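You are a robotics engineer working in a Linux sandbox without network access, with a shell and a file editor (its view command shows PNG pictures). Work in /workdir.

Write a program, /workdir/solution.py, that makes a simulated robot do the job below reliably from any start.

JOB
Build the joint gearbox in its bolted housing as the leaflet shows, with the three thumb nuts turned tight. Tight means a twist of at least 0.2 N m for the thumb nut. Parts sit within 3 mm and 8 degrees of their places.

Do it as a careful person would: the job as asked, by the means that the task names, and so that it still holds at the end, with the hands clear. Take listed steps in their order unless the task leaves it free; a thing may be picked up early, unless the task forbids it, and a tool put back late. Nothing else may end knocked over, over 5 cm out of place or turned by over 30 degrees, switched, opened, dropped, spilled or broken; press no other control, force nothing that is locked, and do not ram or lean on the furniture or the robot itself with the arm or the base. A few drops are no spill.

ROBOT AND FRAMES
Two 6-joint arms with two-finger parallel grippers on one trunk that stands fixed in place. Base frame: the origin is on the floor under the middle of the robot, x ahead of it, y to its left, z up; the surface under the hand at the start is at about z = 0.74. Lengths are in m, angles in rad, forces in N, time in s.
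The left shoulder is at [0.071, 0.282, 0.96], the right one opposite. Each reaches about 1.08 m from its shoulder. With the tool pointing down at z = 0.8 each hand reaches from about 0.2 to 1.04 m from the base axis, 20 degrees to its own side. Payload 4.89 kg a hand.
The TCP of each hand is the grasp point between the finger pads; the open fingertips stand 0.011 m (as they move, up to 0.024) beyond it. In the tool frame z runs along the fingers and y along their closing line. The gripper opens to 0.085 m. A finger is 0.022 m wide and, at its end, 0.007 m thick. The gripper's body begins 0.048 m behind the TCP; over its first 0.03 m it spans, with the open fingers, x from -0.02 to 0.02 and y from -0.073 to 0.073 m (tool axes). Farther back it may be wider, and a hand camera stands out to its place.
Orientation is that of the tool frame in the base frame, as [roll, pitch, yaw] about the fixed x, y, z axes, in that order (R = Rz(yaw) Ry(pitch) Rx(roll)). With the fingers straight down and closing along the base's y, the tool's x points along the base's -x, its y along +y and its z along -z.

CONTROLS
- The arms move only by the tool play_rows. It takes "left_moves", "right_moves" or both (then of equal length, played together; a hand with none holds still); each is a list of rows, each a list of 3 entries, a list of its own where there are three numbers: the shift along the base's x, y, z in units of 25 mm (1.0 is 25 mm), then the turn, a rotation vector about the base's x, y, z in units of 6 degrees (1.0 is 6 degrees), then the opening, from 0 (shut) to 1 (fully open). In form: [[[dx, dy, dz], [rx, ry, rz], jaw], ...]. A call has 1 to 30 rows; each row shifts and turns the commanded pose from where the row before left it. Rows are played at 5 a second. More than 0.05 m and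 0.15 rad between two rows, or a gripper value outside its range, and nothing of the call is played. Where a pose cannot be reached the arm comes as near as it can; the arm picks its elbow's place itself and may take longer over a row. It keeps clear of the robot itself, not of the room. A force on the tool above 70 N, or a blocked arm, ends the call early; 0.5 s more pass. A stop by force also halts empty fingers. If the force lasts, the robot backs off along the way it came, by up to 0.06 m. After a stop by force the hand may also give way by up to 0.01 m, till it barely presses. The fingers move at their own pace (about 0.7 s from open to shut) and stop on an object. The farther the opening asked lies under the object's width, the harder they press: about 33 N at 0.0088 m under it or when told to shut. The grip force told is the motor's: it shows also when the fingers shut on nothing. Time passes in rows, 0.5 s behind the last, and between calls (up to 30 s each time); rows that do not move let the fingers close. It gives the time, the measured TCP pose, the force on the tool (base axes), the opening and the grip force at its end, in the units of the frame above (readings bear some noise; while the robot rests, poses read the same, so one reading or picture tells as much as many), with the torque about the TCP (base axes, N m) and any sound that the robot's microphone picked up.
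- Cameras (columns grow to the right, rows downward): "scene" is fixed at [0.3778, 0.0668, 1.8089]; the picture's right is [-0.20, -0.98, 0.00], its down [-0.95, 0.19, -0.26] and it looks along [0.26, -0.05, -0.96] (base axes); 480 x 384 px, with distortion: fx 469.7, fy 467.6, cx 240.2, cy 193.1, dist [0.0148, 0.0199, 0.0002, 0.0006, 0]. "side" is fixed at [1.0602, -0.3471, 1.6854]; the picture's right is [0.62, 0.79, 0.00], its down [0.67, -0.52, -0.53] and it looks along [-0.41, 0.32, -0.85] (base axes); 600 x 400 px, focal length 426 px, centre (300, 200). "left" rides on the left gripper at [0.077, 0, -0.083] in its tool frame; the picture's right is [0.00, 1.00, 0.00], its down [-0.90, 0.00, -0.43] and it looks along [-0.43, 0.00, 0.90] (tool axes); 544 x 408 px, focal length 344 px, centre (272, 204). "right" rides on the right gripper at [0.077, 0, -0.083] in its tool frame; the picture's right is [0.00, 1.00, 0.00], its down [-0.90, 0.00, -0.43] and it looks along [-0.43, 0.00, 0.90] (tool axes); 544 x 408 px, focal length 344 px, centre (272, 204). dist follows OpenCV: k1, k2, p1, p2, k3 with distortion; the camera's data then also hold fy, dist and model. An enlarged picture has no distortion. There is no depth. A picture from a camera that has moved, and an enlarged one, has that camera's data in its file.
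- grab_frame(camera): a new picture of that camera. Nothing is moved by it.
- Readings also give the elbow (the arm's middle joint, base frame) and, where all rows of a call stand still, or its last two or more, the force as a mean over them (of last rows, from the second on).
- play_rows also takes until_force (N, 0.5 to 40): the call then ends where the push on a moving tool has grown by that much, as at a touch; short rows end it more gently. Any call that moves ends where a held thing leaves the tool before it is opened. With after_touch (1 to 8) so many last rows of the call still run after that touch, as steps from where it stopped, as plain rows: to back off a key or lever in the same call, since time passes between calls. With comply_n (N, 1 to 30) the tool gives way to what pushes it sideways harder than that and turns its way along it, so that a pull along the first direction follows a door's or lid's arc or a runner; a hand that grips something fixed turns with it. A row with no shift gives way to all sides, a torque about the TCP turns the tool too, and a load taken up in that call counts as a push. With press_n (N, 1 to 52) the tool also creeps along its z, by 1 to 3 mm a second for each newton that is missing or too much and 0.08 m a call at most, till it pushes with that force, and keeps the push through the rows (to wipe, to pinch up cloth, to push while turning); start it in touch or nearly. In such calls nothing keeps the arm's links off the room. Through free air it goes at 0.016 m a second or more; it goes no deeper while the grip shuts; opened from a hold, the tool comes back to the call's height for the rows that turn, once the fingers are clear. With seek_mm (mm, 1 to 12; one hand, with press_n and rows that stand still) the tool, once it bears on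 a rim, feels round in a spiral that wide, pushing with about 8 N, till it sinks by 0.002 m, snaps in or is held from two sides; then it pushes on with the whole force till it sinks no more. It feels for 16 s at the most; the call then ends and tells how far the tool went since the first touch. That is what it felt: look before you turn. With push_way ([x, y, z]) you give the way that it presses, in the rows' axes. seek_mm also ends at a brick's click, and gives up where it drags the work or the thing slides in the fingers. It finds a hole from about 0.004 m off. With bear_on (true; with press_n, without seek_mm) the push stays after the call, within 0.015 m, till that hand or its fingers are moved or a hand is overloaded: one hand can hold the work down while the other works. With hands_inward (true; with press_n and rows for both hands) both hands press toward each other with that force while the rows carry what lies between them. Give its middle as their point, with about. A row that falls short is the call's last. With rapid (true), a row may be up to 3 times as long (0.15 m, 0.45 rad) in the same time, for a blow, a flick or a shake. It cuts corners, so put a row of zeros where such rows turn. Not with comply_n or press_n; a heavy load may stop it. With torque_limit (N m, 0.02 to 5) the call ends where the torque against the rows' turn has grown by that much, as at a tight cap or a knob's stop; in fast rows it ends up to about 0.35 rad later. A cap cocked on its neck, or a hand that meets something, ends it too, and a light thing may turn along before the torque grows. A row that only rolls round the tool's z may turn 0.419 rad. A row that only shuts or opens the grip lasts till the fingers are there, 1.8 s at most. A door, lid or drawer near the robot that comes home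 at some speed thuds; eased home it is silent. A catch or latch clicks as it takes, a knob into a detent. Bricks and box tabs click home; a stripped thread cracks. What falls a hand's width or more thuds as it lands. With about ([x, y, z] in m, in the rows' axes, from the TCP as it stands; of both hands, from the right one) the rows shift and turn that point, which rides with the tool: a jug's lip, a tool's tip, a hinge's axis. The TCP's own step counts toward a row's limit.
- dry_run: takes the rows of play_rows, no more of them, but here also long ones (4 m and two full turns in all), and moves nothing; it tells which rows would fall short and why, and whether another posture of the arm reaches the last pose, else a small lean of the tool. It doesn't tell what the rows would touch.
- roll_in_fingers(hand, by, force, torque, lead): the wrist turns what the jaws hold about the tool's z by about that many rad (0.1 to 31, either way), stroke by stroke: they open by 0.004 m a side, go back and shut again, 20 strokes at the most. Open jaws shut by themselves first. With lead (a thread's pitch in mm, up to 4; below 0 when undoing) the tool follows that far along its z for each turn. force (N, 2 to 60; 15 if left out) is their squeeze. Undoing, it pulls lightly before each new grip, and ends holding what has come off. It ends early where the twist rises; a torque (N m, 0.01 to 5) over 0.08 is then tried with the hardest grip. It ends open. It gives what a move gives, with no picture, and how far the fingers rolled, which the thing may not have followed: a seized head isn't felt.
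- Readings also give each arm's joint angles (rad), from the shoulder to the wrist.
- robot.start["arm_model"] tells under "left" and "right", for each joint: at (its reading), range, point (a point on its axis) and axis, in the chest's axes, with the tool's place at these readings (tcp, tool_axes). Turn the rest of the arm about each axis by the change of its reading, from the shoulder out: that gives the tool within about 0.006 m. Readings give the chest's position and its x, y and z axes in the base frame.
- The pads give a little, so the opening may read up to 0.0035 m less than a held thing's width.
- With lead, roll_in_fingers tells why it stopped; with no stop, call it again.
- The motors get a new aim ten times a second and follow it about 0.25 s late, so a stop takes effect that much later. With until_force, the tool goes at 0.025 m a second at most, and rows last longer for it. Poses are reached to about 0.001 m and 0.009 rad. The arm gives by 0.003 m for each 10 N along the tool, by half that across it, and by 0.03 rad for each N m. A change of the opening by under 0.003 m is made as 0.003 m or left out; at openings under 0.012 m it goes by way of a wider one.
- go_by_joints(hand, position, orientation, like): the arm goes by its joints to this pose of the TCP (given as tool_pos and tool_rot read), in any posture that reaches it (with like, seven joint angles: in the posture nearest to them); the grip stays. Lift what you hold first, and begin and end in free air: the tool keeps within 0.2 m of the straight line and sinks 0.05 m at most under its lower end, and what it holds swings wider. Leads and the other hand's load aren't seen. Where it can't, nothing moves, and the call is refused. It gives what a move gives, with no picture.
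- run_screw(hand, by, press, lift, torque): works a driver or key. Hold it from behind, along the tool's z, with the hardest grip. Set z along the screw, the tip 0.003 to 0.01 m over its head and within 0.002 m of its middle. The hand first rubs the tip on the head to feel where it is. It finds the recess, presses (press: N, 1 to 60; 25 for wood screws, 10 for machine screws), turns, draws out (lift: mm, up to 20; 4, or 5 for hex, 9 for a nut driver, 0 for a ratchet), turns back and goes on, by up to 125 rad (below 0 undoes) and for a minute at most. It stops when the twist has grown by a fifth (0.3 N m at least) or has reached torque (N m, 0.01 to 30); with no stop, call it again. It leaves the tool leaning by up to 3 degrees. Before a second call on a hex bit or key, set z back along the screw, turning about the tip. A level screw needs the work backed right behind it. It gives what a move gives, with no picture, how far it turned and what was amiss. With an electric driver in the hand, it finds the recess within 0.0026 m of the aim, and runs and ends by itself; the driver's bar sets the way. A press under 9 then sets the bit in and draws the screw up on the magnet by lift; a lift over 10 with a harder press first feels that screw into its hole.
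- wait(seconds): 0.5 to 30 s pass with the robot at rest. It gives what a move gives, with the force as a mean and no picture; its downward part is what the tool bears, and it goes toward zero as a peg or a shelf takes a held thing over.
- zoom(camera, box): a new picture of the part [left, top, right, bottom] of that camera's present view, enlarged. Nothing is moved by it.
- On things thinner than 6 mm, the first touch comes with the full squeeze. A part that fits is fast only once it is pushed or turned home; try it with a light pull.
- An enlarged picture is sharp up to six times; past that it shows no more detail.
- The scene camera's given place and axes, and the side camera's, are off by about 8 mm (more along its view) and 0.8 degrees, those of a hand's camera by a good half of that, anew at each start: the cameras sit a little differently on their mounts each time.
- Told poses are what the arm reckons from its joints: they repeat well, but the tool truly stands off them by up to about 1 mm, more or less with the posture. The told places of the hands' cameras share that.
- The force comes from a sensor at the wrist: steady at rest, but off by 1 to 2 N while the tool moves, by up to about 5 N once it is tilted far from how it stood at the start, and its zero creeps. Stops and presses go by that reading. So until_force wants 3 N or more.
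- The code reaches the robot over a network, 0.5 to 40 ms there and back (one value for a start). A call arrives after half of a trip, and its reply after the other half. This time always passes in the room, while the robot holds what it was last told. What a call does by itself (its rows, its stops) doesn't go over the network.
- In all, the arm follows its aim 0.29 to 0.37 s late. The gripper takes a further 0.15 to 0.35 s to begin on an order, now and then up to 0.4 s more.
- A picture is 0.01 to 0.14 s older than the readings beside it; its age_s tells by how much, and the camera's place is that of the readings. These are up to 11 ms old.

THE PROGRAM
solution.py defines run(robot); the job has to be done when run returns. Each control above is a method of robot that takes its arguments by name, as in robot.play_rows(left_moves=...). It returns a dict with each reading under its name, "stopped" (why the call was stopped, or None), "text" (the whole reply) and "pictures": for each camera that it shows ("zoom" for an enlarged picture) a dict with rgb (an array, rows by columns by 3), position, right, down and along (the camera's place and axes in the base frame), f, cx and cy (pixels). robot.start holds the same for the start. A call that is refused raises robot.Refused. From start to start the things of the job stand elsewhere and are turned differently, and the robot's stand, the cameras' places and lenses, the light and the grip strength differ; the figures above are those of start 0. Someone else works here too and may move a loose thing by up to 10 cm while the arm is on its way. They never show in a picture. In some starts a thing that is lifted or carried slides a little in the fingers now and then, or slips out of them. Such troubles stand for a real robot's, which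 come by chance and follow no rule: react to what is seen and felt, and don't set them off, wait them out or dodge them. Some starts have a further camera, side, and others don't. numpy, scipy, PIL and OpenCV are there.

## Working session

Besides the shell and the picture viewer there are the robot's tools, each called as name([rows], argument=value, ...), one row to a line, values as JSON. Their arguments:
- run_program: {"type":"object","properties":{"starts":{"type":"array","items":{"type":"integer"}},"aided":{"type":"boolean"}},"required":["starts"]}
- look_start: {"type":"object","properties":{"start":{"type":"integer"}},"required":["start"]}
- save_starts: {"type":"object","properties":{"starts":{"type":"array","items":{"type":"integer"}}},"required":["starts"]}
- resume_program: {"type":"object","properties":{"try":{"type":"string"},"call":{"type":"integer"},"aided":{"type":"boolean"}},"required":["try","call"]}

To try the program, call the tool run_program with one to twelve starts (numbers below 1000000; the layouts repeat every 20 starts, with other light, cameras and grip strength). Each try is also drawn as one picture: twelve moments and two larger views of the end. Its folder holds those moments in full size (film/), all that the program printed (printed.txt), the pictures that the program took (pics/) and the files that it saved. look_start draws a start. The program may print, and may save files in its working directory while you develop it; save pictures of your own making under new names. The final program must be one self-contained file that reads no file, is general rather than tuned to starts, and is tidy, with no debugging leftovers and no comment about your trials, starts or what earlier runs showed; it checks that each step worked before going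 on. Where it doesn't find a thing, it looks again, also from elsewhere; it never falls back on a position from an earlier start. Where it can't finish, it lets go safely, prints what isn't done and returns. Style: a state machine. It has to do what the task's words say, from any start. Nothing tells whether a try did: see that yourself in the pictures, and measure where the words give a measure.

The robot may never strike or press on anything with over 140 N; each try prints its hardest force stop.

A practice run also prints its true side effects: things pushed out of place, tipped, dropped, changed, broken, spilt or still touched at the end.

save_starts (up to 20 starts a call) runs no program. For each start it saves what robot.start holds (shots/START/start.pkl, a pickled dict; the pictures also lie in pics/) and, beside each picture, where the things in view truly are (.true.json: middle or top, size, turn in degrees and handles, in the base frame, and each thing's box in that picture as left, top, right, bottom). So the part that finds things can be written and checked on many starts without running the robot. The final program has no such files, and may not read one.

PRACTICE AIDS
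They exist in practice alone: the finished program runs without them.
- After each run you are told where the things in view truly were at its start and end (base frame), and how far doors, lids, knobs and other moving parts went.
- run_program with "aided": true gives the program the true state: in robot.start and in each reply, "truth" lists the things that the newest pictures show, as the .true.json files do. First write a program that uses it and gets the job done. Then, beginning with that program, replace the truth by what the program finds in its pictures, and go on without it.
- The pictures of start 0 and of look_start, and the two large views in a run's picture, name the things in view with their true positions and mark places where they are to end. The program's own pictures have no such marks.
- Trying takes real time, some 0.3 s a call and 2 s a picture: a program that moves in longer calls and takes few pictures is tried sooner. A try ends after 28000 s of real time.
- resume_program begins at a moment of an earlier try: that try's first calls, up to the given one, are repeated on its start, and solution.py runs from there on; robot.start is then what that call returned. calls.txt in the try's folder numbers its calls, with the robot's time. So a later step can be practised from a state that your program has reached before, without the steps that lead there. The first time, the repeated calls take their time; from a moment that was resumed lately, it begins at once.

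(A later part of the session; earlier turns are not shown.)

```bash
cd /workdir && cat src/60_parts.py src/70_chart.py src/80_plan.py
```

```text
# ---------------------------------------------------------------- the parts, in the leaflet's order

class Kind:
    """A kind of part; all given in mm.

    seats: (radius, degrees from the arrow, height of the foot) in the housing; entry: how far above its seat it first
    meets anything; grip: (width, height of the fingertips); bulk: (radius, height) cylinders that hold it;
    face: (colour, height, inner radius, outer radius) of what shows from above; body: (radius, height) of rings inside
    the stuff of that colour; topples: by how many degrees it can lean and be told apart, 90 if its ends are alike.
    """

    def __init__(self, name, shape, seats, entry, grip, bulk, face, body, topples):
        self.name, self.shape = name, shape
        self.seats = [frame(polar(radius * MM, angle * DEG, z * MM)) for radius, angle, z in seats]
        self.entry = entry * MM
        self.width, self.tips = np.array(grip) * MM
        self.bulk = np.array(bulk) * MM
        self.radius, self.height = self.bulk.max(0)
        self.size = math.hypot(self.radius, self.height / 2)
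        self.colour, self.face = face[0], np.array(face[1:]) * MM
        self.body = np.vstack([circle(radius, z, count=4 + radius // 2)[:, :3] for radius, z in body]) * MM
        radius, height = self.bulk[0]
        self.skin = np.vstack([hull(np.eye(4), radius, 0, height), hull(np.eye(4), self.width / 2, height / 2, self.height)])
        self.topples = topples * DEG
        self.reversible, self.rolls = topples == 90, len(bulk) == 1


STUDS = (60, 180, 300)
RING_PIN = Kind("ring pin", PIN, [(48, 40 * k, 20) for k in range(9)], 12, (12, 24), [(6, 40)],
                ("steel", 40, 0, 4), [(3, z) for z in (3, 14, 26, 37)], 90)
THUMB_NUT = Kind("thumb nut", NUT, [(69, a, 66) for a in STUDS], 9, (26.4, 4), [(13.5, 15)],
                 ("red", 13, 5, 12), [(11, 7), (11, 13), (5, 2)], 180)
KINDS = [
    RING_PIN,
    Kind("cam", CAM, [(3, 0, 32)], 32, (25, 7), [(12.5, 20)],
         ("gold", 17, 7, 11), [(10, 3), (10, 17)], 90),
    Kind("lobed disc", DISC, [(3, 0, 32)], 32, (34, 10.5), [(45, 9), (17, 19)],
         ("orange", 8, 32, 39), [(36, 2), (36, 7)], 60),
    Kind("output flange", FLANGE, [(0, 0, 34)], 24, (32, 32), [(33, 24), (16, 48)],
         ("steel", 24, 0, 30), [(30, 22), (14, 30), (14, 45)], 135),
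    Kind("spacer", SPACER, [(69, a, 32) for a in STUDS], 43, (18, 14), [(9, 28)],
         ("black", 24, 0, 7.5), [(7, 3), (7, 14), (7, 25)], 90),
    Kind("gearbox cover", COVER, [(0, 0, 60)], 22, (50, 7.5), [(56, 6), (25, 17)],
         ("blue", 6, 26, 53), [(53, 3), (22, 14)], 60),
    THUMB_NUT,
]


class Thing:
    """One part and where it was last seen."""

    def __init__(self, kind, pose):
        self.kind = kind
        self.put(pose)

    def put(self, pose):
        """Notes the pose, and upright cylinders that hold the part as rows of x, y, radius and the top's z."""
        self.pose, self.place, self.middle = pose, pose[:3, 3], apply(pose, UP * self.kind.height / 2)
        pieces = [hull(pose, radius, 0, height) for radius, height in self.kind.bulk]
        if self.kind.shape is COVER:
            pieces += [hull(pose @ frame(polar(pitch * MM, a * DEG)), 12 * MM, 0, 6 * MM)
                       for a in STUDS for pitch in (58, 68)]
        self.posts = [(*piece.mean(0)[:2], max(apart(point, piece.mean(0)) for point in piece), piece[:, 2].max())
                      for piece in pieces]


# ---------------------------------------------------------------- keeping clear

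def corner_gap(a, b):
    """The distance from a body's corner, given how far a point lies outside each of its two faces."""
    return np.hypot(np.maximum(a, 0), np.maximum(b, 0)) + np.minimum(np.maximum(a, b), 0)


class Room:
    """What stands on the table, as far as the hands must keep clear of it."""

    def __init__(self, housing):
        self.housing, self.rack, self.leaflet, self.edge = housing, None, None, None
        self.table = housing[2, 3]
        self.loose, self.built, self.tried = [], [], []
        rows = [(0, 0, 81 * MM, DECK), (0, 0, 6 * MM, 64 * MM)]
        rows += [(STUD_RADIUS, a, 3 * MM, STUD_TOP) for a in STUDS]
        rows += [(109 * MM, a, 7 * MM, 19 * MM) for a in range(45, 360, 90)]
        self.housing_posts = [(*apply(housing, polar(pitch, a * DEG))[:2], radius, self.table + top)
                              for pitch, a, radius, top in rows]

    def slabs(self):
        """The square things, as pose, half width and height."""
        slabs = (self.housing, PLATE_HALF, PLATE_TOP), (self.rack, RACK_HALF, RACK_TOP)
        return [slab for slab in slabs if slab[0] is not None]

    def footing(self, place):
        """How far above the table a part stands there: the rack's holes have a floor."""
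        in_rack = self.rack is not None and np.abs(apply(inverse(self.rack), place)[:2]).max() < RACK_HALF
        return RACK_FLOOR if in_rack else 0.0

    def stands(self, thing):
        """Whether the part stands on the table the right way up."""
        height = thing.place[2] - self.table - self.footing(thing.place)
        return lean_of(thing.pose) < 6 * DEG and abs(height) < 3 * MM

    def untried(self, tool):
        """Whether the tool's pose differs from all in which the fingers have done no good."""
        return all(np.linalg.norm(tool[:3, 3] - other[:3, 3]) > 6 * MM
                   or np.linalg.norm(tool[:3, :3] - other[:3, :3]) > 0.5 for other in self.tried)

    def from_edge(self, places):
        """How far each place lies inside the table's edge."""
        sides, offsets = unit(np.roll(self.edge, -1, 0) - self.edge), places[..., None, :2] - self.edge
        return (sides[:, 1] * offsets[..., 0] - sides[:, 0] * offsets[..., 1]).min(-1)

    def leaflet_corners(self):
        depth, height = LEAFLET_LENGTH * math.cos(LEAFLET_SLOPE), LEAFLET_LENGTH * math.sin(LEAFLET_SLOPE)
        sides = -LEAFLET_HALF - 4 * MM, LEAFLET_HALF + 4 * MM
        return apply(self.leaflet, np.r_[grid((-5 * MM, depth), sides), grid([depth], sides, [height])])

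    def leaflet_gaps(self, points):
        if self.leaflet is None:
            return np.ones(len(points))
        x, y, z = apply(inverse(self.leaflet), points).T
        sine, cosine = math.sin(LEAFLET_SLOPE), math.cos(LEAFLET_SLOPE)
        face = corner_gap(z * cosine - x * sine, z - LEAFLET_LENGTH * sine)
        return corner_gap(np.abs(y) - LEAFLET_HALF, face) - 3 * MM

    def gaps(self, points, without=None):
        """How far each point is from anything that stands on the table."""
        posts = np.array(self.housing_posts + [post for thing in self.built + self.loose if thing is not without
                                               for post in thing.posts])
        reach = posts[:, 2:3] + 0.08
        near = (posts[:, :2] > points[:, :2].min(0) - reach) & (posts[:, :2] < points[:, :2].max(0) + reach)
        x, y, radius, top = posts[near.all(1)].T
        gaps = corner_gap(np.hypot(points[:, :1] - x, points[:, 1:2] - y) - radius, points[:, 2:] - top)
        gaps = np.minimum(gaps.min(1, initial=1.0), self.leaflet_gaps(points))
        for pose, half, top in self.slabs():
            x, y, z = apply(inverse(pose), points).T
            gaps = np.minimum(gaps, corner_gap(corner_gap(np.abs(x) - half, np.abs(y) - half), z - top))
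        return gaps

    def clearance(self, balls, without=None):
        """The least gap between the balls, rows of place and radius, and anything that stands on the table."""
        return float((self.gaps(balls[:, :3], without) - balls[:, 3]).min())

    def hides(self, points, eye):
        """Which of the points something stands in front of."""
        if not len(points):
            return np.zeros(0, bool)
        rays = points[:, None] + unit(eye - points)[:, None] * np.arange(1, 80, 3)[:, None] * MM
        return (self.gaps(rays.reshape(-1, 3)) < -0.5 * MM).reshape(len(points), -1).any(1)


# ---------------------------------------------------------------- finding things on the table

def colour_maps(view, room):
    """For each of the parts' colours, where the picture has it, judged against the table's own."""
    table = room.housing[:3, 3] + grid(np.arange(-0.22, 0.4, 0.01), steps(0.7, 0.01))
    light = np.log(cv2.GaussianBlur(view.rgb, (0, 0), 0.8) + 6)
    tints = np.dstack([light[..., 0] - light[..., 1], light[..., 2] - light[..., 1], light[..., 1]])
    ground = sample(tints, view.project(table[view.shows(table)]))
    warmth = ground[:, 0] - ground[:, 1]
    ground = ground[(warmth >= np.percentile(warmth, 40)) & (warmth <= np.percentile(warmth, 85))]
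    red, blue, bright = np.moveaxis(tints - np.median(ground, 0), 2, 0)
    grey = np.clip((blue - red - 0.12) / 0.08, 0, 1) * (blue - red < 0.55)
    maps = {"red": (red > 0.6) & (blue > -0.22), "orange": (red > 0.36) & (blue < -0.28),
            "gold": (red < 0.33) & (red > -0.05) & (blue < -0.33), "blue": (red < -0.33) & (blue > 0.42),
            "black": (np.abs(blue - red - 0.3) < 0.2) & (bright < -0.55),
            "steel": grey * (bright > -0.7), "cream": np.clip(bright / 0.1, 0, 1) * (np.abs(blue - red - 0.13) < 0.06),
            "table": (np.abs(blue - red) < 0.1) & (np.abs(bright) < 0.4)}
    return {name: np.asarray(mask, np.float32) for name, mask in maps.items()}


def ring_mean(image, inner, outer):
    reach = steps(math.ceil(outer), 1)
    distance = np.hypot(*np.meshgrid(reach, reach))
    kernel = ((distance >= inner) & (distance <= outer)).astype(np.float32)
    return cv2.filter2D(image, -1, kernel / kernel.sum(), borderType=cv2.BORDER_CONSTANT)


class Chart:
    """What a set of views shows of the table, seen from above. What is known gets blanked out of the views."""
    STEP = 1.5 * MM

    def __init__(self, views, room, middle, half):
        self.views, self.room = views, room
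        xs, ys = steps(half[0], self.STEP), steps(half[1], self.STEP)
        self.cells = np.r_[middle[:2], room.table] + grid(xs, ys).reshape(len(xs), len(ys), 3)
        self.maps = [colour_maps(view, room) for view in views]
        self.open = [view.beside_fingers.copy() for view in views]
        self.on_table = np.ones(self.cells.shape[:2], bool)

    def blank(self, points):
        for view, mask in zip(self.views, self.open):
            view.paint_out(mask, points)

    def blank_posts(self, posts):
        for x, y, radius, top in posts:
            self.blank(hull(frame((x, y, 0)), radius + 2 * MM, self.room.table, top))

    def layers(self, colour, height):
        """For each view, where the cells at this height have the colour, and where they show at all."""
        corner, size = self.cells[0, 0] + UP * height, self.cells.shape[:2]
        for view, maps, mask in zip(self.views, self.maps, self.open):
            yield [view.from_above(image, corner, self.STEP, size) for image in (maps[colour] * mask, mask)]

    def outline_table(self):
        coloured, shown = np.sum(list(self.layers("table", 0.0)), axis=0)
        top = cv2.morphologyEx((coloured > 0.6 * shown + 0.1).astype(np.uint8), cv2.MORPH_OPEN, np.ones((15, 15)))
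        if not top.any():
            raise Trouble("the table does not show")
        corners = cv2.convexHull(cv2.findNonZero(top))[:, 0]
        self.on_table = cv2.erode(cv2.fillConvexPoly(top, corners, 1), np.ones((7, 7))) > 0
        return self.cells[corners[:, 1], corners[:, 0], :2].astype(np.float32)

    def likeness(self, colour, height, inner, outer, margin):
        """How much each cell is the middle of a ring of the colour, with none of it beyond the margin."""
        total, weight = np.zeros((2, *self.cells.shape[:2]), np.float32)
        for coloured, shown in self.layers(colour, height):
            seen = ring_mean(shown, inner / self.STEP, outer / self.STEP)
            score = ring_mean(coloured, inner / self.STEP, outer / self.STEP) / np.maximum(seen, 0.3)
            score -= 0.8 * ring_mean(coloured, margin / self.STEP, margin / self.STEP + 2)
            trust = np.square(np.square(seen))
            total += score * trust
            weight += trust
        return total / np.maximum(weight, 0.5) * self.on_table

    def peaks(self, score, least, spacing):
        score = cv2.GaussianBlur(score, (0, 0), 0.7)
        found = []
        while score.max() > least and len(found) < 14:
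            best = np.unravel_index(score.argmax(), score.shape)
            found.append((self.cells[best], float(score[best])))
            cv2.circle(score, (int(best[1]), int(best[0])), round(spacing / self.STEP), 0, -1)
        return found

    def showing(self, point):
        return [view for view, mask in zip(self.views, self.open) if sample(mask, view.project(point[None]))[0] > 0.5]

    def spots(self, kind):
        """Parts of this kind that stand on the table by both colour and outline, the surest first."""
        found, near = [], grid(steps(3 * MM, MM), steps(3 * MM, MM))
        for place, hue in self.peaks(self.likeness(kind.colour, *kind.face, kind.radius + 3 * MM), 0.3, kind.width):
            views = self.showing(place + UP * kind.face[0]) or self.views
            outline = np.median([search([view], kind.shape, [upright(place)], near, 0.8 * MM, False)[1]
                                 for view in views])
            if outline > 0.2:
                found.append((hue * outline, Thing(kind, upright(place + UP * self.room.footing(place)))))
        return [thing for _, thing in sorted(found, key=lambda row: -row[0])]

    def rack(self):
        found = self.peaks(self.likeness("cream", 16 * MM, 0, 52 * MM, 80 * MM), 0.15, 0.1)[:3]
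        fits = [search(self.views, RACK, spins(upright(place), np.arange(0, 90, 3) * DEG),
                       grid(steps(0.02, 2.5 * MM), steps(0.02, 2.5 * MM)), 1.8 * MM) for place, _ in found]
        pose, score = max(fits, key=lambda fit: fit[1], default=(None, 0.0))
        return pose if score > 0.5 else None

    def furnish(self):
        """Enters the rack, the table's edge and the standing parts into the room."""
        room = self.room
        room.rack = self.rack()
        self.blank_posts(room.housing_posts)
        self.blank(box(room.housing, PLATE_HALF, PLATE_TOP))
        self.blank(room.leaflet_corners())
        room.edge = self.outline_table()
        room.loose = []
        for kind in sorted(KINDS, key=lambda kind: -kind.radius):
            for thing in self.spots(kind)[:len(kind.seats)]:
                if kind.shape is COVER:
                    thing.put(search(self.views, COVER, spins(thing.pose, np.arange(0, 120, 3) * DEG),
                                     grid(steps(4 * MM, 2 * MM), steps(4 * MM, 2 * MM)), 1.5 * MM)[0])
                room.loose.append(thing)
                self.blank_posts(thing.posts)


def fit_leaflet(views, housing):
    """The leaflet stands behind the housing. Gives its pose."""
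    guess = upright(housing[:3, 3] + (0.2, 0, 4 * MM))
    pose, _ = search(views, LEAFLET, spins(guess, steps(18, 2) * DEG),
                     grid(steps(0.07, 5 * MM), steps(0.15, 5 * MM)), 3 * MM)
    return search(views, LEAFLET, spins(pose, steps(2, 0.5) * DEG),
                  grid(steps(6 * MM, 1.5 * MM), steps(8 * MM, 2 * MM)), 1.2 * MM)[0]


# ---------------------------------------------------------------- planning a grasp and its placing

CARRY_HEIGHT = 92 * MM
APPROACH_GAP, RELEASE_GAP, TIGHT_GAP = 6 * MM, 4 * MM, 2.5 * MM
ENOUGH_ROOM = 8 * MM
STEEPEST = math.cos(62 * DEG)


class Grasp:
    """A pose of the tool in which the jaws close on a width, coming down with a gap on either side."""

    def __init__(self, tool, width, gap, worth, clear=True):
        self.tool, self.width, self.gap, self.worth, self.clear = tool, width, gap, worth, clear


def gripping(kind, place, yaw, tilt):
    """The tool's pose in which the pads hold a part that stands at the place."""
    axes, pad = tool_axes(yaw, tilt), 6 * MM
    on_axis = place + UP * (kind.tips + 11 * MM * abs(math.sin(tilt)) + pad * math.cos(tilt))
    return frame(on_axis - axes[:, 2] * (tip_reach(kind.width) - pad), axes)


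def merit(arm, tool, gap):
    """Room round the fingers counts most; then an arm that is neither stretched nor wound up."""
    return min(gap, ENOUGH_ROOM) - 0.5 * MM * arm.twist(tool) - 0.05 * max(0.0, arm.stretch(tool) - 0.77)


def within_reach(arm, room, tool):
    """Whether the arm reaches the pose, and the height for carrying above it."""
    lift = max(0.0, room.table + CARRY_HEIGHT + 0.055 - tool[2, 3])
    return arm.reaches(tool) and arm.reaches(shifted(tool, UP * lift))


def standing_grasps(arm, room, thing):
    """Grasps from above for a part that stands, the best first."""
    kind, found = thing.kind, []
    for tilt in (0.0,) if kind is THUMB_NUT else (0.0, -0.3):
        for yaw in arm.bearing(thing.place) + steps(WRIST_LIMIT - 0.1, 0.1):
            tool = gripping(kind, thing.place, yaw, tilt)
            if within_reach(arm, room, tool) and room.untried(tool):
                gap = room.clearance(arm.balls(tool, kind.width + 2 * APPROACH_GAP), thing)
                found.append(Grasp(tool, kind.width, APPROACH_GAP, merit(arm, tool, gap) + 10 * MM * tilt))
    return sorted(found, key=lambda grasp: -grasp.worth)


def seating(arm, room, thing, hold, seats):
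    """The merit, the seat and the part's pose in it that suit a part held so, or None."""
    kind, found = thing.kind, []
    for seat in seats:
        for pose in spins(arm.housing @ seat, turn_in(kind.shape.folds or 36)):
            tool = pose @ inverse(hold)
            if within_reach(arm, room, tool):
                gap = room.clearance(arm.balls(tool, kind.width + 2 * RELEASE_GAP), thing)
                found.append((merit(arm, tool, gap) - 0.01 * apart(thing.place, pose[:3, 3]), seat, pose))
    return max(found, key=lambda row: row[0], default=None)


def seating_grasp(arm, room, thing, seats):
    """The best grasp from which the arm can also seat the thing, or None."""
    return next((grasp for grasp in standing_grasps(arm, room, thing)[:12]
                 if seating(arm, room, thing, inverse(grasp.tool) @ thing.pose, seats)), None)


def route(arm, room, goal):
    """Waypoints to the goal: straight if that is clear, else round the near side of the leaflet."""
    def leaflet_gap(pose):
        balls = arm.balls(pose, FULL_WIDTH / 2)
        return (room.leaflet_gaps(balls[:, :3]) - balls[:, 3]).min()

    start = arm.aim
    least = min(15 * MM, leaflet_gap(start) - MM, leaflet_gap(goal) - MM)
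    for back in np.arange(0, 0.3, 0.05):
        x = max(start[0, 3], goal[0, 3]) - back
        way = [frame((min(x, end[0, 3]), *end[1:3, 3]), end[:3, :3]) for end in (start, goal) if back] + [goal]
        if all(leaflet_gap(pose) > least for a, b in zip([start] + way, way) for pose in arm.between(a, b, 0.02)):
            return way
    raise Trouble("no clear way past the leaflet")


# ---------------------------------------------------------------- picking up a stray part and standing it on the table

def rests(kind, hold, width):
    """The ways to put down a part held so, standing before lying: whether it stands, and its pose over the origin."""
    approach, found = hold[2, :3], []
    downs = [-UP, UP] if kind.reversible else [-UP]
    if kind.rolls and abs(approach[2]) < 0.9:
        downs.append(unit(approach * (1, 1, 0)))
    for down in downs:
        if down @ approach > STEEPEST:
            side = unit(np.cross(down, UP)) if abs(down[2]) < 0.5 else np.array([0.0, 1.0, 0.0])
            axes, stands = np.array([np.cross(down, side), side, -down]), abs(down[2]) > 0.5
            pose = frame(UP * (kind.height / 2 if stands else kind.radius), axes) @ frame(-UP * kind.height / 2)
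            if lowest(placed(pose @ inverse(hold), hand_balls(round(width, 3)))) > 1.5 * MM:
                found.append((stands, pose))
    return found


def stray_holds(kind, level):
    """Tool poses in the part's frame, with the width gripped and the grip's quality, for a part that leans so."""
    start = kind.bulk[:-1, 1].max(initial=5 * MM if kind is THUMB_NUT else 0.0)
    heights = np.linspace(start + 3 * MM, kind.height - 3 * MM, 5 if kind is RING_PIN else 3)
    ways = [(tool_axes(spin, tilt), kind.width, heights) for spin in turn_in(24) for tilt in turn_in(24)]
    if kind.rolls:
        ways += [(tool_axes(spin + math.pi / 2, math.pi / 2) @ rotation(UP * roll), kind.height, [kind.height / 2])
                 for spin in turn_in(24) for roll in (-math.pi / 2, math.pi / 2)]
    for axes, width, spots in ways:
        _, closing, approach = level[2] @ axes
        if abs(closing) < 0.27 and -approach > STEEPEST:
            for height in spots:
                for x, _, depth in grid((-7, 0, 7), zs=(2.7, 5, 10)) * MM:
                    tool = frame(UP * height - axes @ (x, 0, tip_reach(width) - depth), axes)
                    quality = 0.2 * depth - 0.1 * abs(x) - 0.05 * abs(height - kind.height / 2) - 6 * MM * abs(closing)
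                    yield tool, width, quality - 2 * MM * approach


def stray_grasps(arm, room, thing):
    """Grasps for a part in any pose, the best first; those count most from which it can be stood up."""
    kind, axis, found = thing.kind, thing.pose[:3, 2], []
    level = rotation(UP * math.atan2(axis[1], axis[0])) @ rotation((0, lean_of(thing.pose), 0))
    pose = frame(thing.place, level)
    for hold, width, quality in stray_holds(kind, level):
        tool = pose @ hold
        if not (within_reach(arm, room, tool) and room.untried(tool)):
            continue
        balls = arm.balls(tool, width + 2 * TIGHT_GAP)
        x, y, z = apply(inverse(pose), balls[:, :3]).T
        own = min((corner_gap(np.hypot(x, y) - radius, np.maximum(z - height, -z)) - balls[:, 3]).min()
                  for radius, height in kind.bulk)
        if min(own, lowest(balls) - room.table) < 1.2 * MM:
            continue
        ways, gap = rests(kind, inverse(hold), width), room.clearance(balls, thing)
        if ways and gap > -TIGHT_GAP:
            beside = room.clearance(balls + (0, 0, 4 * MM, 0), thing)
            worth = merit(arm, tool, beside / 2) + quality + 8 * MM * ways[0][0] + 8 * min(0.0, gap - 1.2 * MM)
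            found.append(Grasp(tool, width, np.clip(beside / 2 + MM, TIGHT_GAP, APPROACH_GAP), worth, gap > 0.5 * MM))
    return sorted(found, key=lambda grasp: (not grasp.clear, -grasp.worth))


def drag(arm, room, thing):
    """How shut fingertips, resting on a lying part, best draw it into the open: their pose and way; or None.

    The part follows them along its axis, and rolls half as far as they go across it.
    """
    kind, axis = thing.kind, thing.pose[:3, 2]
    if abs(axis[2]) > 0.5:
        return None
    along = unit(axis * (1, 1, 0))
    across, core = np.cross(UP, along), thing.middle + np.linspace(-0.4, 0.4, 5)[:, None] * kind.height * axis

    def openness(shift):
        beside = core[1:-1, None] + shift + UP * 3 * MM + np.array([[-1], [1]]) * across * (kind.radius + 10 * MM)
        return np.minimum(room.gaps(beside.reshape(-1, 3), thing), 8 * MM).reshape(-1, 2).min(1).mean()

    moves, part = [], np.c_[core, [kind.radius] * len(core)]
    snug = min(room.clearance(part, thing), 0.0) - MM
    for far, roll, _ in grid(steps(90, 10), (-14, -7, 0, 7, 14)) * MM:
        shift = far * along + roll * across
        gain = openness(shift) - openness(0) - 0.02 * np.linalg.norm(shift)
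        if (gain > 0.5 * MM and room.from_edge(thing.middle + shift) > 0.04
                and all(room.clearance(part + np.r_[shift * t, 0], thing) > snug for t in np.linspace(0, 1, 16))):
            moves.append((gain, far, roll))
    for _, far, roll in sorted(moves, reverse=True):
        way, found = far * along + 2 * roll * across, []
        for yaw in turn_in(8):
            spare = 11 * MM * abs(math.sin(yaw)) + 7 * MM * abs(math.cos(yaw)) - abs(roll) / 2 - 1.5 * MM
            for contact in core[::2] if spare > 0 else ():
                for offset in np.array([-spare, 0, spare]) - roll / 2:
                    tool = frame(contact + offset * across + UP * (kind.radius + tip_reach(0)),
                                 tool_axes(math.atan2(axis[1], axis[0]) + yaw))
                    if within_reach(arm, room, tool) and arm.reaches(shifted(tool, way)) and room.untried(tool):
                        balls = arm.balls(tool, 0.0)
                        gap = min(room.clearance(balls + np.r_[way * t, 0], thing) for t in np.linspace(0, 1, 7))
                        if gap > MM:
                            found.append((merit(arm, tool, gap) - 0.2 * apart(tool[:3, 3], thing.middle), tool))
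        if found:
            return max(found, key=lambda row: row[0])[1], way
    return None


def free_spot(arm, room, kind, hold, width):
    """The pose at a free spot of the table in which the held part is best put down, or None."""
    spots = room.housing[:3, 3] + grid(np.arange(-0.24, 0.1, 0.02), steps(0.44, 0.02))
    space = np.minimum(room.gaps(spots), room.from_edge(spots) - 0.03) - kind.shape.span
    worth = 0.1 * np.minimum(space, 0.06) - 0.01 * np.linalg.norm(spots - arm.aim[:3, 3], axis=1)
    worth -= 0.01 * np.linalg.norm(spots - room.housing[:3, 3], axis=1)
    order = [i for i in np.argsort(-worth) if space[i] > 12 * MM]
    for _, rest in rests(kind, hold, width):
        for some in (order[:40:2], order[40::8]):
            found = []
            for i in some:
                for pose in (upright(spots[i], yaw) @ rest for yaw in turn_in(12)):
                    tool = pose @ inverse(hold)
                    if within_reach(arm, room, tool):
                        gap = room.clearance(arm.balls(tool, width + 2 * APPROACH_GAP))
                        if gap > ENOUGH_ROOM and lowest(arm.balls(tool, width)) > room.table + MM:
                            found.append((worth[i] + merit(arm, tool, gap), pose))
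            if found:
                return max(found, key=lambda row: row[0])[1]
    return None
```

```bash
cd /workdir && cat src/90_job.py
```

```text
# ---------------------------------------------------------------- the job, as a state machine

CALIBRATION_VIEWS = [  # aim x and y from the housing, distance, yaw, tilt
    (0, 0, 0.32, 0, 0.2), (0, 0, 0.23, 0, 0), (0, 0, 0.23, -1.3, 0), (0, 0, 0.23, 0, 0.4), (0, 0, 0.23, 1.3, 0),
    (0, 0, 0.26, 0, -0.3), (0, 0.07, 0.25, 0, 0), (0, -0.07, 0.25, 0, 0), (-0.06, 0, 0.27, 0, 0)]
SURVEY_AIMS = [(0, 0), (-0.08, 0.15), (0.14, 0.15), (0.14, 0.39), (-0.08, 0.39)]
ROUND_VIEWS = [(-1.4, 0.05), (0, 0), (0, 0.45), (0, 0.8), (1.4, 0.05)]  # yaw, tilt
SEARCH_REACH = 0.13
AIMED_TWIST, LEAST_TWIST = 0.3, 0.23  # N m; a weak grip slips on the knurl before the first is reached
THREAD_PITCH = 1.0  # mm
PATIENCE = 60  # troubles and searches before the job is given up


class Job:
    """Each state is a method that does one step, checks it and returns the next state."""

    def __init__(self, robot):
        self.robot = robot
        readings = dict(robot.start)
        self.arms = [Arm(robot, name, readings) for name in ("left", "right")]
        self.arm = self.room = self.housing = None
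        self.seats = {kind: list(kind.seats) for kind in KINDS}
        self.leaflet_views, self.survey_views = [], []
        self.thing = self.grasp = self.stroke = self.hold = self.seat = self.goal = None
        self.after_pick = None
        self.lost, self.guesses, self.places = None, None, []
        self.setbacks = 0

    def run(self):
        state = self.find_housing
        while state:
            try:
                state = state()
            except (Trouble, self.robot.Refused) as trouble:
                print(f"Trouble in {state.__name__}: {trouble}")
                note("TROUBLE", self.arms[0].readings["time"], state.__name__, trouble)
                self.setbacks += 1
                state = self.recover
            if state and self.setbacks > PATIENCE:
                state = self.give_up

    # -- moves and looks that the states share

    def go(self, *goals, **options):
        stopped = self.arm.move(*goals, **options)
        if stopped:
            raise Trouble(stopped)

    def holding(self):
        return self.hold is not None and self.arm.width > self.grasp.width - 5 * MM

    def aloft(self, tool):
        """The pose, raised if need be till the hand and its load pass over everything."""
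        low = lowest(self.arm.balls(tool, self.arm.width))
        if self.hold is not None:
            kind = self.thing.kind
            low = min(low, hull(tool @ self.hold, kind.radius, 0, kind.height)[:, 2].min())
        return shifted(tool, UP * max(0.0, self.room.table + CARRY_HEIGHT - low))

    def rise(self, **options):
        if self.aloft(self.arm.aim)[2, 3] > self.arm.aim[2, 3] + 2 * MM:
            self.go(self.aloft(self.arm.aim), stride=0.02, **options)

    def travel(self, goal, rest=2):
        self.rise()
        arm, stride = self.arm, 0.04 if self.hold is None else 0.025
        way = [arm.aim] + route(arm, self.room, goal)
        self.go(*(self.aloft(pose) for a, b in zip(way, way[1:]) for pose in arm.between(a, b, stride)), rest=rest)

    def park(self):
        goal = frame((0.5, self.arm.side * 0.52, 1.05), tool_axes(0))
        if self.room:
            self.travel(goal, 0)
        else:
            self.go(goal)

    def switch(self, arm):
        if self.arm not in (arm, None):
            self.park()
        self.arm = arm

    def look_round(self, point, distance, look):
        """Views of the point from all sides that the arm can get to."""
        arm, views = self.arm, []
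        arm.opening = 0.0
        for yaw, tilt in ROUND_VIEWS[::1 if arm.yaw(arm.aim) < 0 else -1]:
            tool = self.aloft(arm.looking_at(point, distance, yaw, tilt, 0.17))
            if arm.reaches(tool) and self.room.clearance(arm.balls(tool, 0.0)) > 8 * MM:
                self.travel(tool)
                views.append(look())
        return views

    def sight(self, reach):
        """Looks closely at the thing from where the hand is, and notes where it is now."""
        thing, kind, arm = self.thing, self.thing.kind, self.arm
        view = arm.look_at(hull(thing.pose, kind.shape.span + reach, 0, kind.height))
        if self.room.stands(thing):
            guess = upright((*thing.place[:2], arm.housing[2, 3] + self.room.footing(thing.place)))
            pose, support = fit_upright(view, kind.shape, guess, reach)
        else:
            view.heed()
            pose, _ = search([view], kind.shape, [thing.pose], grid(*[steps(reach, reach / 8)] * 2), reach / 10)
            pose, support = refine([view], kind.shape, pose, SLIGHT, room=self.room)
        note("sight", kind.name, arm.name, pose[:3, 3] * 1000, (pose[:3, 3] - thing.place) * 1000, support)
        keep("sight", (kind.name, view, pose))
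        if support < 0.35:
            raise Trouble(f"the {kind.name} is not where it was")
        thing.put(pose)

    def height_left(self):
        """How far the held part is above its goal, with any slide in the fingers allowed for."""
        arm, kind = self.arm, self.thing.kind
        if not self.holding():
            raise Trouble(f"the {kind.name} has slipped out")
        view = arm.look_at(hull(arm.pose @ self.hold, kind.shape.span + 4 * MM, -8 * MM, kind.height + 4 * MM))
        slide, support = slide_in_fingers(view, self.room, kind, self.hold)
        note("held", slide * 1000, support)
        keep("held", (kind.name, view, self.hold))
        if support < 0.3:
            raise Trouble(f"the {kind.name} has turned in the fingers")
        if abs(slide) > 1.5 * MM:
            self.hold = self.hold @ frame(UP * slide)
        return (arm.pose @ self.hold)[2, 3] - self.goal[2, 3]

    def lower(self):
        """Lowers the held part toward its goal till it touches. Gives how far above the goal it is."""
        arm = self.arm
        left = (arm.aim @ self.hold)[2, 3] - self.goal[2, 3]
        touched = arm.move(shifted(arm.aim, -UP * (left + 8 * MM)), stride=2.5 * MM, until_force=6)
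        note("down", (touched or "")[20:70], difference(arm.pose @ self.hold, self.goal) * 1000, arm.force)
        if not self.holding():
            raise Trouble(f"the {self.thing.kind.name} has slipped out")
        return (arm.pose @ self.hold)[2, 3] - self.goal[2, 3]

    def resists(self, twist):
        """Turns the nut on with the hardest grip. Gives whether the torque on the wrist rose to the twist."""
        arm, home = self.arm, self.goal @ inverse(self.hold)
        start = frame((*arm.aim[:2, 3], max(arm.aim[2, 3], home[2, 3])), rotation(UP * 0.5) @ home[:3, :3])
        self.go(start)
        arm.set_jaws(0)
        stopped = arm.play([swung(start, start[:3, 3], -UP * angle) for angle in np.arange(1, 15) * 0.07],
                           torque_limit=twist + max(0.0, -arm.readings[arm.name + "_torque"][2]))
        note("twist", (stopped or "")[:70], arm.readings[arm.name + "_gripper_force"], arm.width * 1000)
        return "torque grew" in (stopped or "")

    def let_go(self, gap):
        self.arm.set_jaws(self.grasp.width + 2 * gap)
        self.hold = None
        self.rise(rest=2)

    def count_seated(self):
        self.room.built.append(self.thing)
        self.seats[self.thing.kind] = [seat for seat in self.seats[self.thing.kind] if seat is not self.seat]
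        self.thing = None

    def stray(self):
        """The first known part that does not stand on the table, or None."""
        return next((thing for thing in self.room.loose if not self.room.stands(thing)), None)

    def neighbours(self):
        """The parts close to the thing that can be moved out of its way."""
        room, thing = self.room, self.thing
        movable = room.loose + (room.built if all(other.kind is RING_PIN for other in room.built) else [])
        return [other for other in movable if other is not thing
                and apart(other.middle, thing.middle) < thing.kind.size + other.kind.radius + 0.025]

    def begin_search(self, kind, place):
        """Forgets the thing. The search begins at the place and then covers the table, the nearest pieces first."""
        room = self.room
        room.loose = [thing for thing in room.loose if thing is not self.thing]
        pieces = room.housing[:3, 3] + grid(np.arange(-2, 3) * 0.17, steps(0.8, 0.2))
        pieces = [piece for piece in pieces if room.from_edge(piece) > 0.0 and room.leaflet_gaps(piece[None])[0] > 0]
        self.places = [np.r_[place[:2], room.table]] + sorted(pieces, key=lambda piece: apart(piece, place))
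        self.lost, self.thing = kind, None
        self.setbacks += 1
        return self.search

    def approach(self, arm, grasp, then):
        """Takes the open hand above the grasp, and notes the state that is to follow the pick."""
        self.switch(arm)
        self.grasp, self.after_pick, arm.opening = grasp, then, grasp.width + 2 * grasp.gap
        self.travel(grasp.tool)

    # -- states: getting to know the table

    def find_housing(self):
        pictures = [self.robot.grab_frame(camera=name)["pictures"][name]
                    for name in ("scene", "side") if name in self.robot.start["pictures"]]
        views = [arm.look() for arm in self.arms] + [View(picture, camera_pose(picture)) for picture in pictures]
        places = [place for place in spot_housing(views) if all(apart(place, other) > 0.04 for other in self.places)]
        self.places = self.places + places[:1] if places else []
        if not places:
            raise Trouble("the housing does not show")
        self.housing = upright(places[0])
        self.arm = self.arm or self.arms[0]
        return self.calibrate

    def calibrate(self):
        """Finds the housing, and the camera's true mount, as the next arm reckons them."""
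        self.switch(next(arm for arm in self.arms[::-1] if arm.housing is None))
        arm, housing, sightings, fits, misfit = self.arm, self.housing, [], [], 1.0
        arm.opening = 0.0
        for dx, dy, distance, yaw, tilt in CALIBRATION_VIEWS:
            first = not sightings
            self.go(arm.looking_at(housing[:3, 3] + (dx, dy, DECK), distance, yaw, tilt), rest=2)
            view = arm.look_at(hull(housing, 0.12 if first else 0.088, DECK, DECK))
            pose, support = fit_housing(view, housing, 0.05 if first else 0.016, first)
            note("cal", support)
            if support > 0.3:
                sightings.append(sighting(view, pose))
                fits.append((view, pose))
                arm.mount, housing, misfit = solve_mount(sightings, pose if first else housing)
            elif first:
                raise Trouble("the housing is not where it seemed to be")
        note(arm.name, len(sightings), housing[:3, 3] * 1000, yaw_of(housing) / DEG, misfit * 1000)
        if len(sightings) < 5 or misfit > 0.5 * MM:
            arm.mount = MOUNT
            raise Trouble("the views of the housing disagree")
        arm.housing = self.housing = housing @ arrow_spin(fits)
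        self.room = self.room or Room(arm.housing)
        return self.survey

    def survey(self):
        arm, room, middle = self.arm, self.room, self.room.housing[:3, 3]
        self.travel(arm.looking_at(middle + (0.25, arm.side * 0.08, 0.1), 0.43, 0, -0.15))
        self.leaflet_views.append(arm.look())
        for dx, dy in SURVEY_AIMS:
            self.travel(arm.looking_at(middle + (dx, arm.side * dy, 0), 0.39, 0, 0.35))
            self.survey_views.append(arm.look())
        if any(arm.housing is None for arm in self.arms):
            return self.calibrate
        keep("survey", (self.leaflet_views, self.survey_views, room.housing))
        room.leaflet = fit_leaflet(self.leaflet_views, room.housing)
        Chart(self.survey_views, room, middle + (0.07, 0, 0), (0.37, 0.8)).furnish()
        note("survey", len(room.loose), room.rack is not None, room.edge.min(0), room.edge.max(0))
        return self.choose

    # -- states: fitting one part

    def choose(self):
        kind = next((kind for kind in KINDS if self.seats[kind]), None)
        if kind is None:
            return self.finish
        self.thing = self.stray()
        if self.thing:
            return self.begin_search(self.thing.kind, self.thing.middle)
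        things = [thing for thing in self.room.loose if thing.kind is kind]
        if not things:
            return self.begin_search(kind, self.room.housing[:3, 3])
        offers = [(grasp.worth - 4 * MM * apart(thing.place, arm.base) - (arm is not self.arm) * 0.8 * MM, arm, thing)
                  for thing in things for arm in self.arms for grasp in standing_grasps(arm, self.room, thing)[:1]]
        for _, arm, thing in sorted(offers, key=lambda offer: -offer[0]):
            grasp = seating_grasp(arm, self.room, thing, self.seats[kind])
            if grasp and grasp.worth > -2 * MM:
                self.thing = thing
                self.approach(arm, grasp, self.carry)
                return self.inspect
        self.thing = things[0]
        return self.fetch

    def inspect(self):
        """Looks at the part from above and settles on the grasp."""
        arm, thing = self.arm, self.thing
        self.sight(12 * MM)
        self.grasp = seating_grasp(arm, self.room, thing, self.seats[thing.kind])
        if not self.grasp:
            raise Trouble(f"the {thing.kind.name} cannot be brought to its seat")
        note("merit", self.grasp.worth * 1000, "yaw", arm.yaw(self.grasp.tool))
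        return self.pick

    def pick(self):
        arm, thing, grasp = self.arm, self.thing, self.grasp
        top = max(post[3] for post in thing.posts)
        above = UP * (top + 12 * MM - lowest(arm.balls(grasp.tool, grasp.width)))
        self.go(self.aloft(shifted(grasp.tool, above)), shifted(grasp.tool, above), stride=0.03, rest=2)
        self.room.tried.append(grasp.tool)
        before = thing.place
        self.sight(4 * MM)
        tool = shifted(grasp.tool, thing.place - before)
        self.go(shifted(tool, above), rest=1)
        arm.settle(shifted(tool, above))
        if arm.move(shifted(arm.aim, -above), stride=5 * MM, until_force=6):
            note("touch", difference(arm.pose, tool) * 1000, arm.force)
            if arm.pose[2, 3] > tool[2, 3] + 2.5 * MM:
                raise Trouble("the fingers met something on the way down")
            self.go(shifted(arm.aim, UP * MM))
        arm.set_jaws(0)
        note("grip", arm.width * 1000, difference(arm.pose, tool) * 1000, arm.force)
        if not -4.5 * MM < arm.width - grasp.width < 1.5 * MM:
            arm.set_jaws(grasp.width + 2 * grasp.gap)
            raise Trouble(f"the fingers missed the {thing.kind.name}")
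        self.room.tried.pop()
        self.hold = inverse(arm.pose) @ thing.pose
        self.hold[1, 3] -= apply(self.hold, UP * thing.kind.height / 2)[1]
        self.room.loose.remove(thing)
        return self.after_pick

    def carry(self):
        """Brings the part over its seat; the wrist does its turning before the part is over the housing."""
        arm, thing = self.arm, self.thing
        chosen = seating(arm, self.room, thing, self.hold, self.seats[thing.kind])
        if not chosen:
            raise Trouble(f"no seat for the {thing.kind.name} is in reach")
        _, self.seat, self.goal = chosen
        self.go(shifted(arm.aim, UP * 10 * MM), stride=5 * MM)
        over = self.aloft(self.goal @ inverse(self.hold))
        way = (thing.place - self.goal[:3, 3]) * (1, 1, 0)
        beside = shifted(over, unit(way) * min(np.linalg.norm(way), 0.12))
        if arm.reaches(beside) and self.room.clearance(arm.balls(beside, arm.width)) > ENOUGH_ROOM:
            self.travel(beside, 0)
        self.travel(over)
        self.height_left()
        return self.insert

    def insert(self):
        arm, kind = self.arm, self.thing.kind
        above = shifted(self.goal @ inverse(self.hold), UP * (kind.entry + 4 * MM))
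        self.go(above, stride=0.02, rest=2)
        arm.settle(above)
        deep_enough = 2.5 * MM + (kind.entry - 3 * MM if kind is THUMB_NUT else 0.0)
        left = self.lower()
        for _ in range(2):
            if abs(left) < deep_enough or self.height_left() < deep_enough:
                break
            arm.play([arm.aim] * 2, press_n=10, seek_mm=4)
            arm.aim = arm.pose
            note("SEEK", tell(arm), difference(arm.pose @ self.hold, self.goal) * 1000, arm.force)
            self.lower()
            left = self.height_left()
        if (arm.pose @ self.hold)[2, 3] - self.goal[2, 3] > deep_enough:
            raise Trouble(f"the {kind.name} does not go in")
        return self.tighten if kind is THUMB_NUT else self.release

    def tighten(self):
        """Runs the nut down stroke by stroke, till the wrist has felt it hold against enough twist."""
        arm = self.arm
        for _ in range(6):
            reply = arm.call("roll_in_fingers", hand=arm.name, by=31, force=15, torque=AIMED_TWIST, lead=THREAD_PITCH)
            arm.aim, arm.opening = arm.pose, arm.width
            note("roll", tell(arm), difference(arm.pose @ self.hold, self.goal)[:3] * 1000)
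            if "torque asked for" in (reply["stopped"] or "") or self.resists(LEAST_TWIST):
                return self.release
        self.let_go(RELEASE_GAP)
        raise Trouble("the thumb nut does not come tight")

    def release(self):
        """Lets go and looks whether the part sits in its place."""
        thing, kind = self.thing, self.thing.kind
        thing.put(self.goal)
        self.let_go(RELEASE_GAP)
        view = self.arm.look_at(hull(self.goal, kind.shape.span + 12 * MM, 0, kind.height))
        height, support = height_over(view, self.room, kind, self.goal)
        note("seated", height * 1000, support)
        keep("seated", (kind.name, view, self.goal))
        if support < 0.5 or height > (1.7 if kind is THUMB_NUT else 2.8) * MM:
            raise Trouble(f"the {kind.name} does not sit in its place")
        self.count_seated()
        return self.choose

    # -- states: putting things right

    def recover(self):
        if self.room is None:
            return self.look_elsewhere
        if self.room.edge is None:
            return self.calibrate if any(arm.housing is None for arm in self.arms) else self.survey
        keep("trouble", ("t", self.arm.look()))
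        if self.holding():
            return self.set_aside
        if self.thing is None:
            return self.search if self.lost else self.choose
        place = self.thing.middle if self.hold is None else (self.arm.pose @ self.hold)[:3, 3]
        self.hold = None
        return self.begin_search(self.thing.kind, place)

    def look_elsewhere(self):
        """Gives the cameras a new view of the table."""
        for self.arm in self.arms:
            self.arm.opening = 0.0
            y = self.arm.side * (0.5, 0.3, 0.4)[self.setbacks % 3]
            self.go(frame((0.5, y, 1.12), tool_axes(-self.arm.side * 0.8, -0.2)), rest=2)
        return self.find_housing

    def search(self):
        """Looks round the next place where the lost part may be."""
        if not self.places:
            print(f"The {self.lost.name} is nowhere to be seen.")
            return self.give_up
        place = self.places.pop(0)
        self.switch(min(self.arms, key=lambda arm: apart(arm.base, place) - 0.15 * (arm is self.arm)))
        views = self.look_round(place + UP * 0.02, 0.34, self.arm.look)
        keep("round", (self.lost.name, views, place, dump(self.room)))
        self.guesses = Hunt(views, self.room, self.lost, wide=True).guesses(place, SEARCH_REACH)
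        note("search", self.lost.name, place, len(views))
        return self.examine

    def examine(self):
        """Looks closely at the next guess, and sorts out whether the part is seated, stands or has to be fetched."""
        kind, room, guess = self.lost, self.room, next(self.guesses, None)
        if guess is None:
            return self.search
        thing = Thing(kind, guess)
        outline = hull(thing.pose, kind.shape.span + 8 * MM, -8 * MM, kind.height + 8 * MM)
        views = self.look_round(thing.middle, 0.25, lambda: self.arm.look_at(outline))
        keep("close", (kind.name, views, thing.pose, dump(self.room)))
        pose, support = Hunt(views, room, kind, wide=False).fit(thing.pose)
        thing.put(pose)
        note("examine", thing.middle * 1000, lean_of(pose) / DEG, support)
        if support < 0.6 or any(np.linalg.norm(thing.middle - other.middle) < kind.radius
                                 for other in room.loose + room.built if other.kind is kind):
            return self.examine
        self.thing, self.lost = thing, None
        self.seat = next((seat for seat in self.seats[kind] if sits_in(thing, self.arm.housing @ seat)), None)
        if self.seat is not None and kind is not THUMB_NUT:
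            self.count_seated()
            return self.choose
        room.loose.append(thing)
        if self.seat is not None:
            return self.regrip
        return self.choose if room.stands(thing) else self.fetch

    def regrip(self):
        """Goes for a nut that is on its stud, but is not known to be tight."""
        grasps = standing_grasps(self.arm, self.room, self.thing)
        if not grasps:
            raise Trouble("the thumb nut on its stud is out of reach")
        self.goal = self.arm.housing @ self.seat
        self.approach(self.arm, grasps[0], self.tighten)
        return self.pick

    def fetch(self):
        """Settles on a way to get hold of a part that cannot be taken to its seat from where it is."""
        thing, room, offers = self.thing, self.room, []
        for arm in sorted(self.arms, key=lambda arm: arm is not self.arm):
            if not (offers and offers[0][1].clear):
                offers += [(arm, grasp) for grasp in stray_grasps(arm, room, thing)[:1]]
        arm, grasp = max(offers, key=lambda offer: offer[1].clear, default=(None, None))
        note("fetch", [(a.name, g.clear, g.worth * 1000, g.width, g.gap, g.tool[:3, 2]) for a, g in offers])
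        if not (grasp and grasp.clear):
            self.stroke = drag(self.arm, room, thing)
            if self.stroke:
                return self.draw_out
            if self.neighbours() and thing is self.stray():
                return self.make_room
        if not grasp:
            print(f"The {thing.kind.name} lies where the fingers cannot get at it.")
            return self.give_up
        self.approach(arm, grasp, self.set_aside)
        return self.pick

    def draw_out(self):
        """Draws a lying part toward the open under the fingertips."""
        arm, (tool, way) = self.arm, self.stroke
        note("drag", tool[:3, 3] * 1000, way * 1000)
        self.room.tried.append(tool)
        arm.opening = 0.0
        self.travel(tool, 0)
        self.go(shifted(tool, UP * 8 * MM), stride=0.02, rest=1)
        arm.settle(shifted(tool, UP * 8 * MM))
        if arm.move(shifted(arm.aim, -UP * 13 * MM), stride=2 * MM, until_force=3):
            arm.move(arm.aim, shifted(arm.aim, way), stride=4 * MM, press_n=3)
            arm.aim = arm.pose
        note("dragged", difference(arm.pose, tool) * 1000, arm.force)
        self.rise()
        return self.begin_search(self.thing.kind, self.thing.middle + way / 2)

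    def make_room(self):
        """Turns to the nearest part that is in the way of a stray one, to set it aside first."""
        room = self.room
        other = min(self.neighbours(), key=lambda other: apart(other.middle, self.thing.middle) - other.kind.radius)
        note("make room", other.kind.name, other.place * 1000)
        if other in room.built:
            room.built.remove(other)
            room.loose.append(other)
            self.seats[RING_PIN].append(min(RING_PIN.seats,
                                            key=lambda seat: apart((room.housing @ seat)[:3, 3], other.place)))
        self.thing = other
        return self.fetch

    def set_aside(self):
        """Puts the held part down on a free spot, standing if the grasp allows it."""
        arm, thing = self.arm, self.thing
        self.goal = free_spot(arm, self.room, thing.kind, self.hold, self.grasp.width)
        if self.goal is None:
            self.let_go(self.grasp.gap)
            raise Trouble(f"there is no free spot for the {thing.kind.name}")
        note("aside", self.goal[:3, 3] * 1000, lean_of(self.goal) / DEG)
        self.rise(until_force=20)
        tool = self.goal @ inverse(self.hold)
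        self.travel(tool, 0)
        self.go(shifted(tool, UP * 12 * MM), stride=0.02)
        left = self.lower()
        self.go(shifted(arm.aim, UP * 0.5 * MM))
        thing.put(self.goal)
        self.let_go(APPROACH_GAP)
        if abs(left) > 6 * MM or abs(self.goal[2, 2]) < 0.9:
            return self.begin_search(thing.kind, thing.middle)
        thing.put(upright((*thing.middle[:2], self.room.table), yaw_of(self.goal)))
        self.room.loose.append(thing)
        self.thing = None
        return self.choose

    # -- states: the end

    def finish(self):
        self.park()
        print("The gearbox is built, and its thumb nuts are tight.")

    def give_up(self):
        for step in (self.set_aside, self.park) if self.holding() else (self.park,):
            try:
                step()
            except (Trouble, self.robot.Refused) as trouble:
                print(f"Trouble in {step.__name__}: {trouble}")
                self.arm.set_jaws(self.arm.width + 2 * RELEASE_GAP)
                self.hold = None
        print("Not fitted:", ", ".join(f"{len(seats)} x {kind.name}" for kind, seats in self.seats.items() if seats))


def run(robot):
    Job(robot).run()
```

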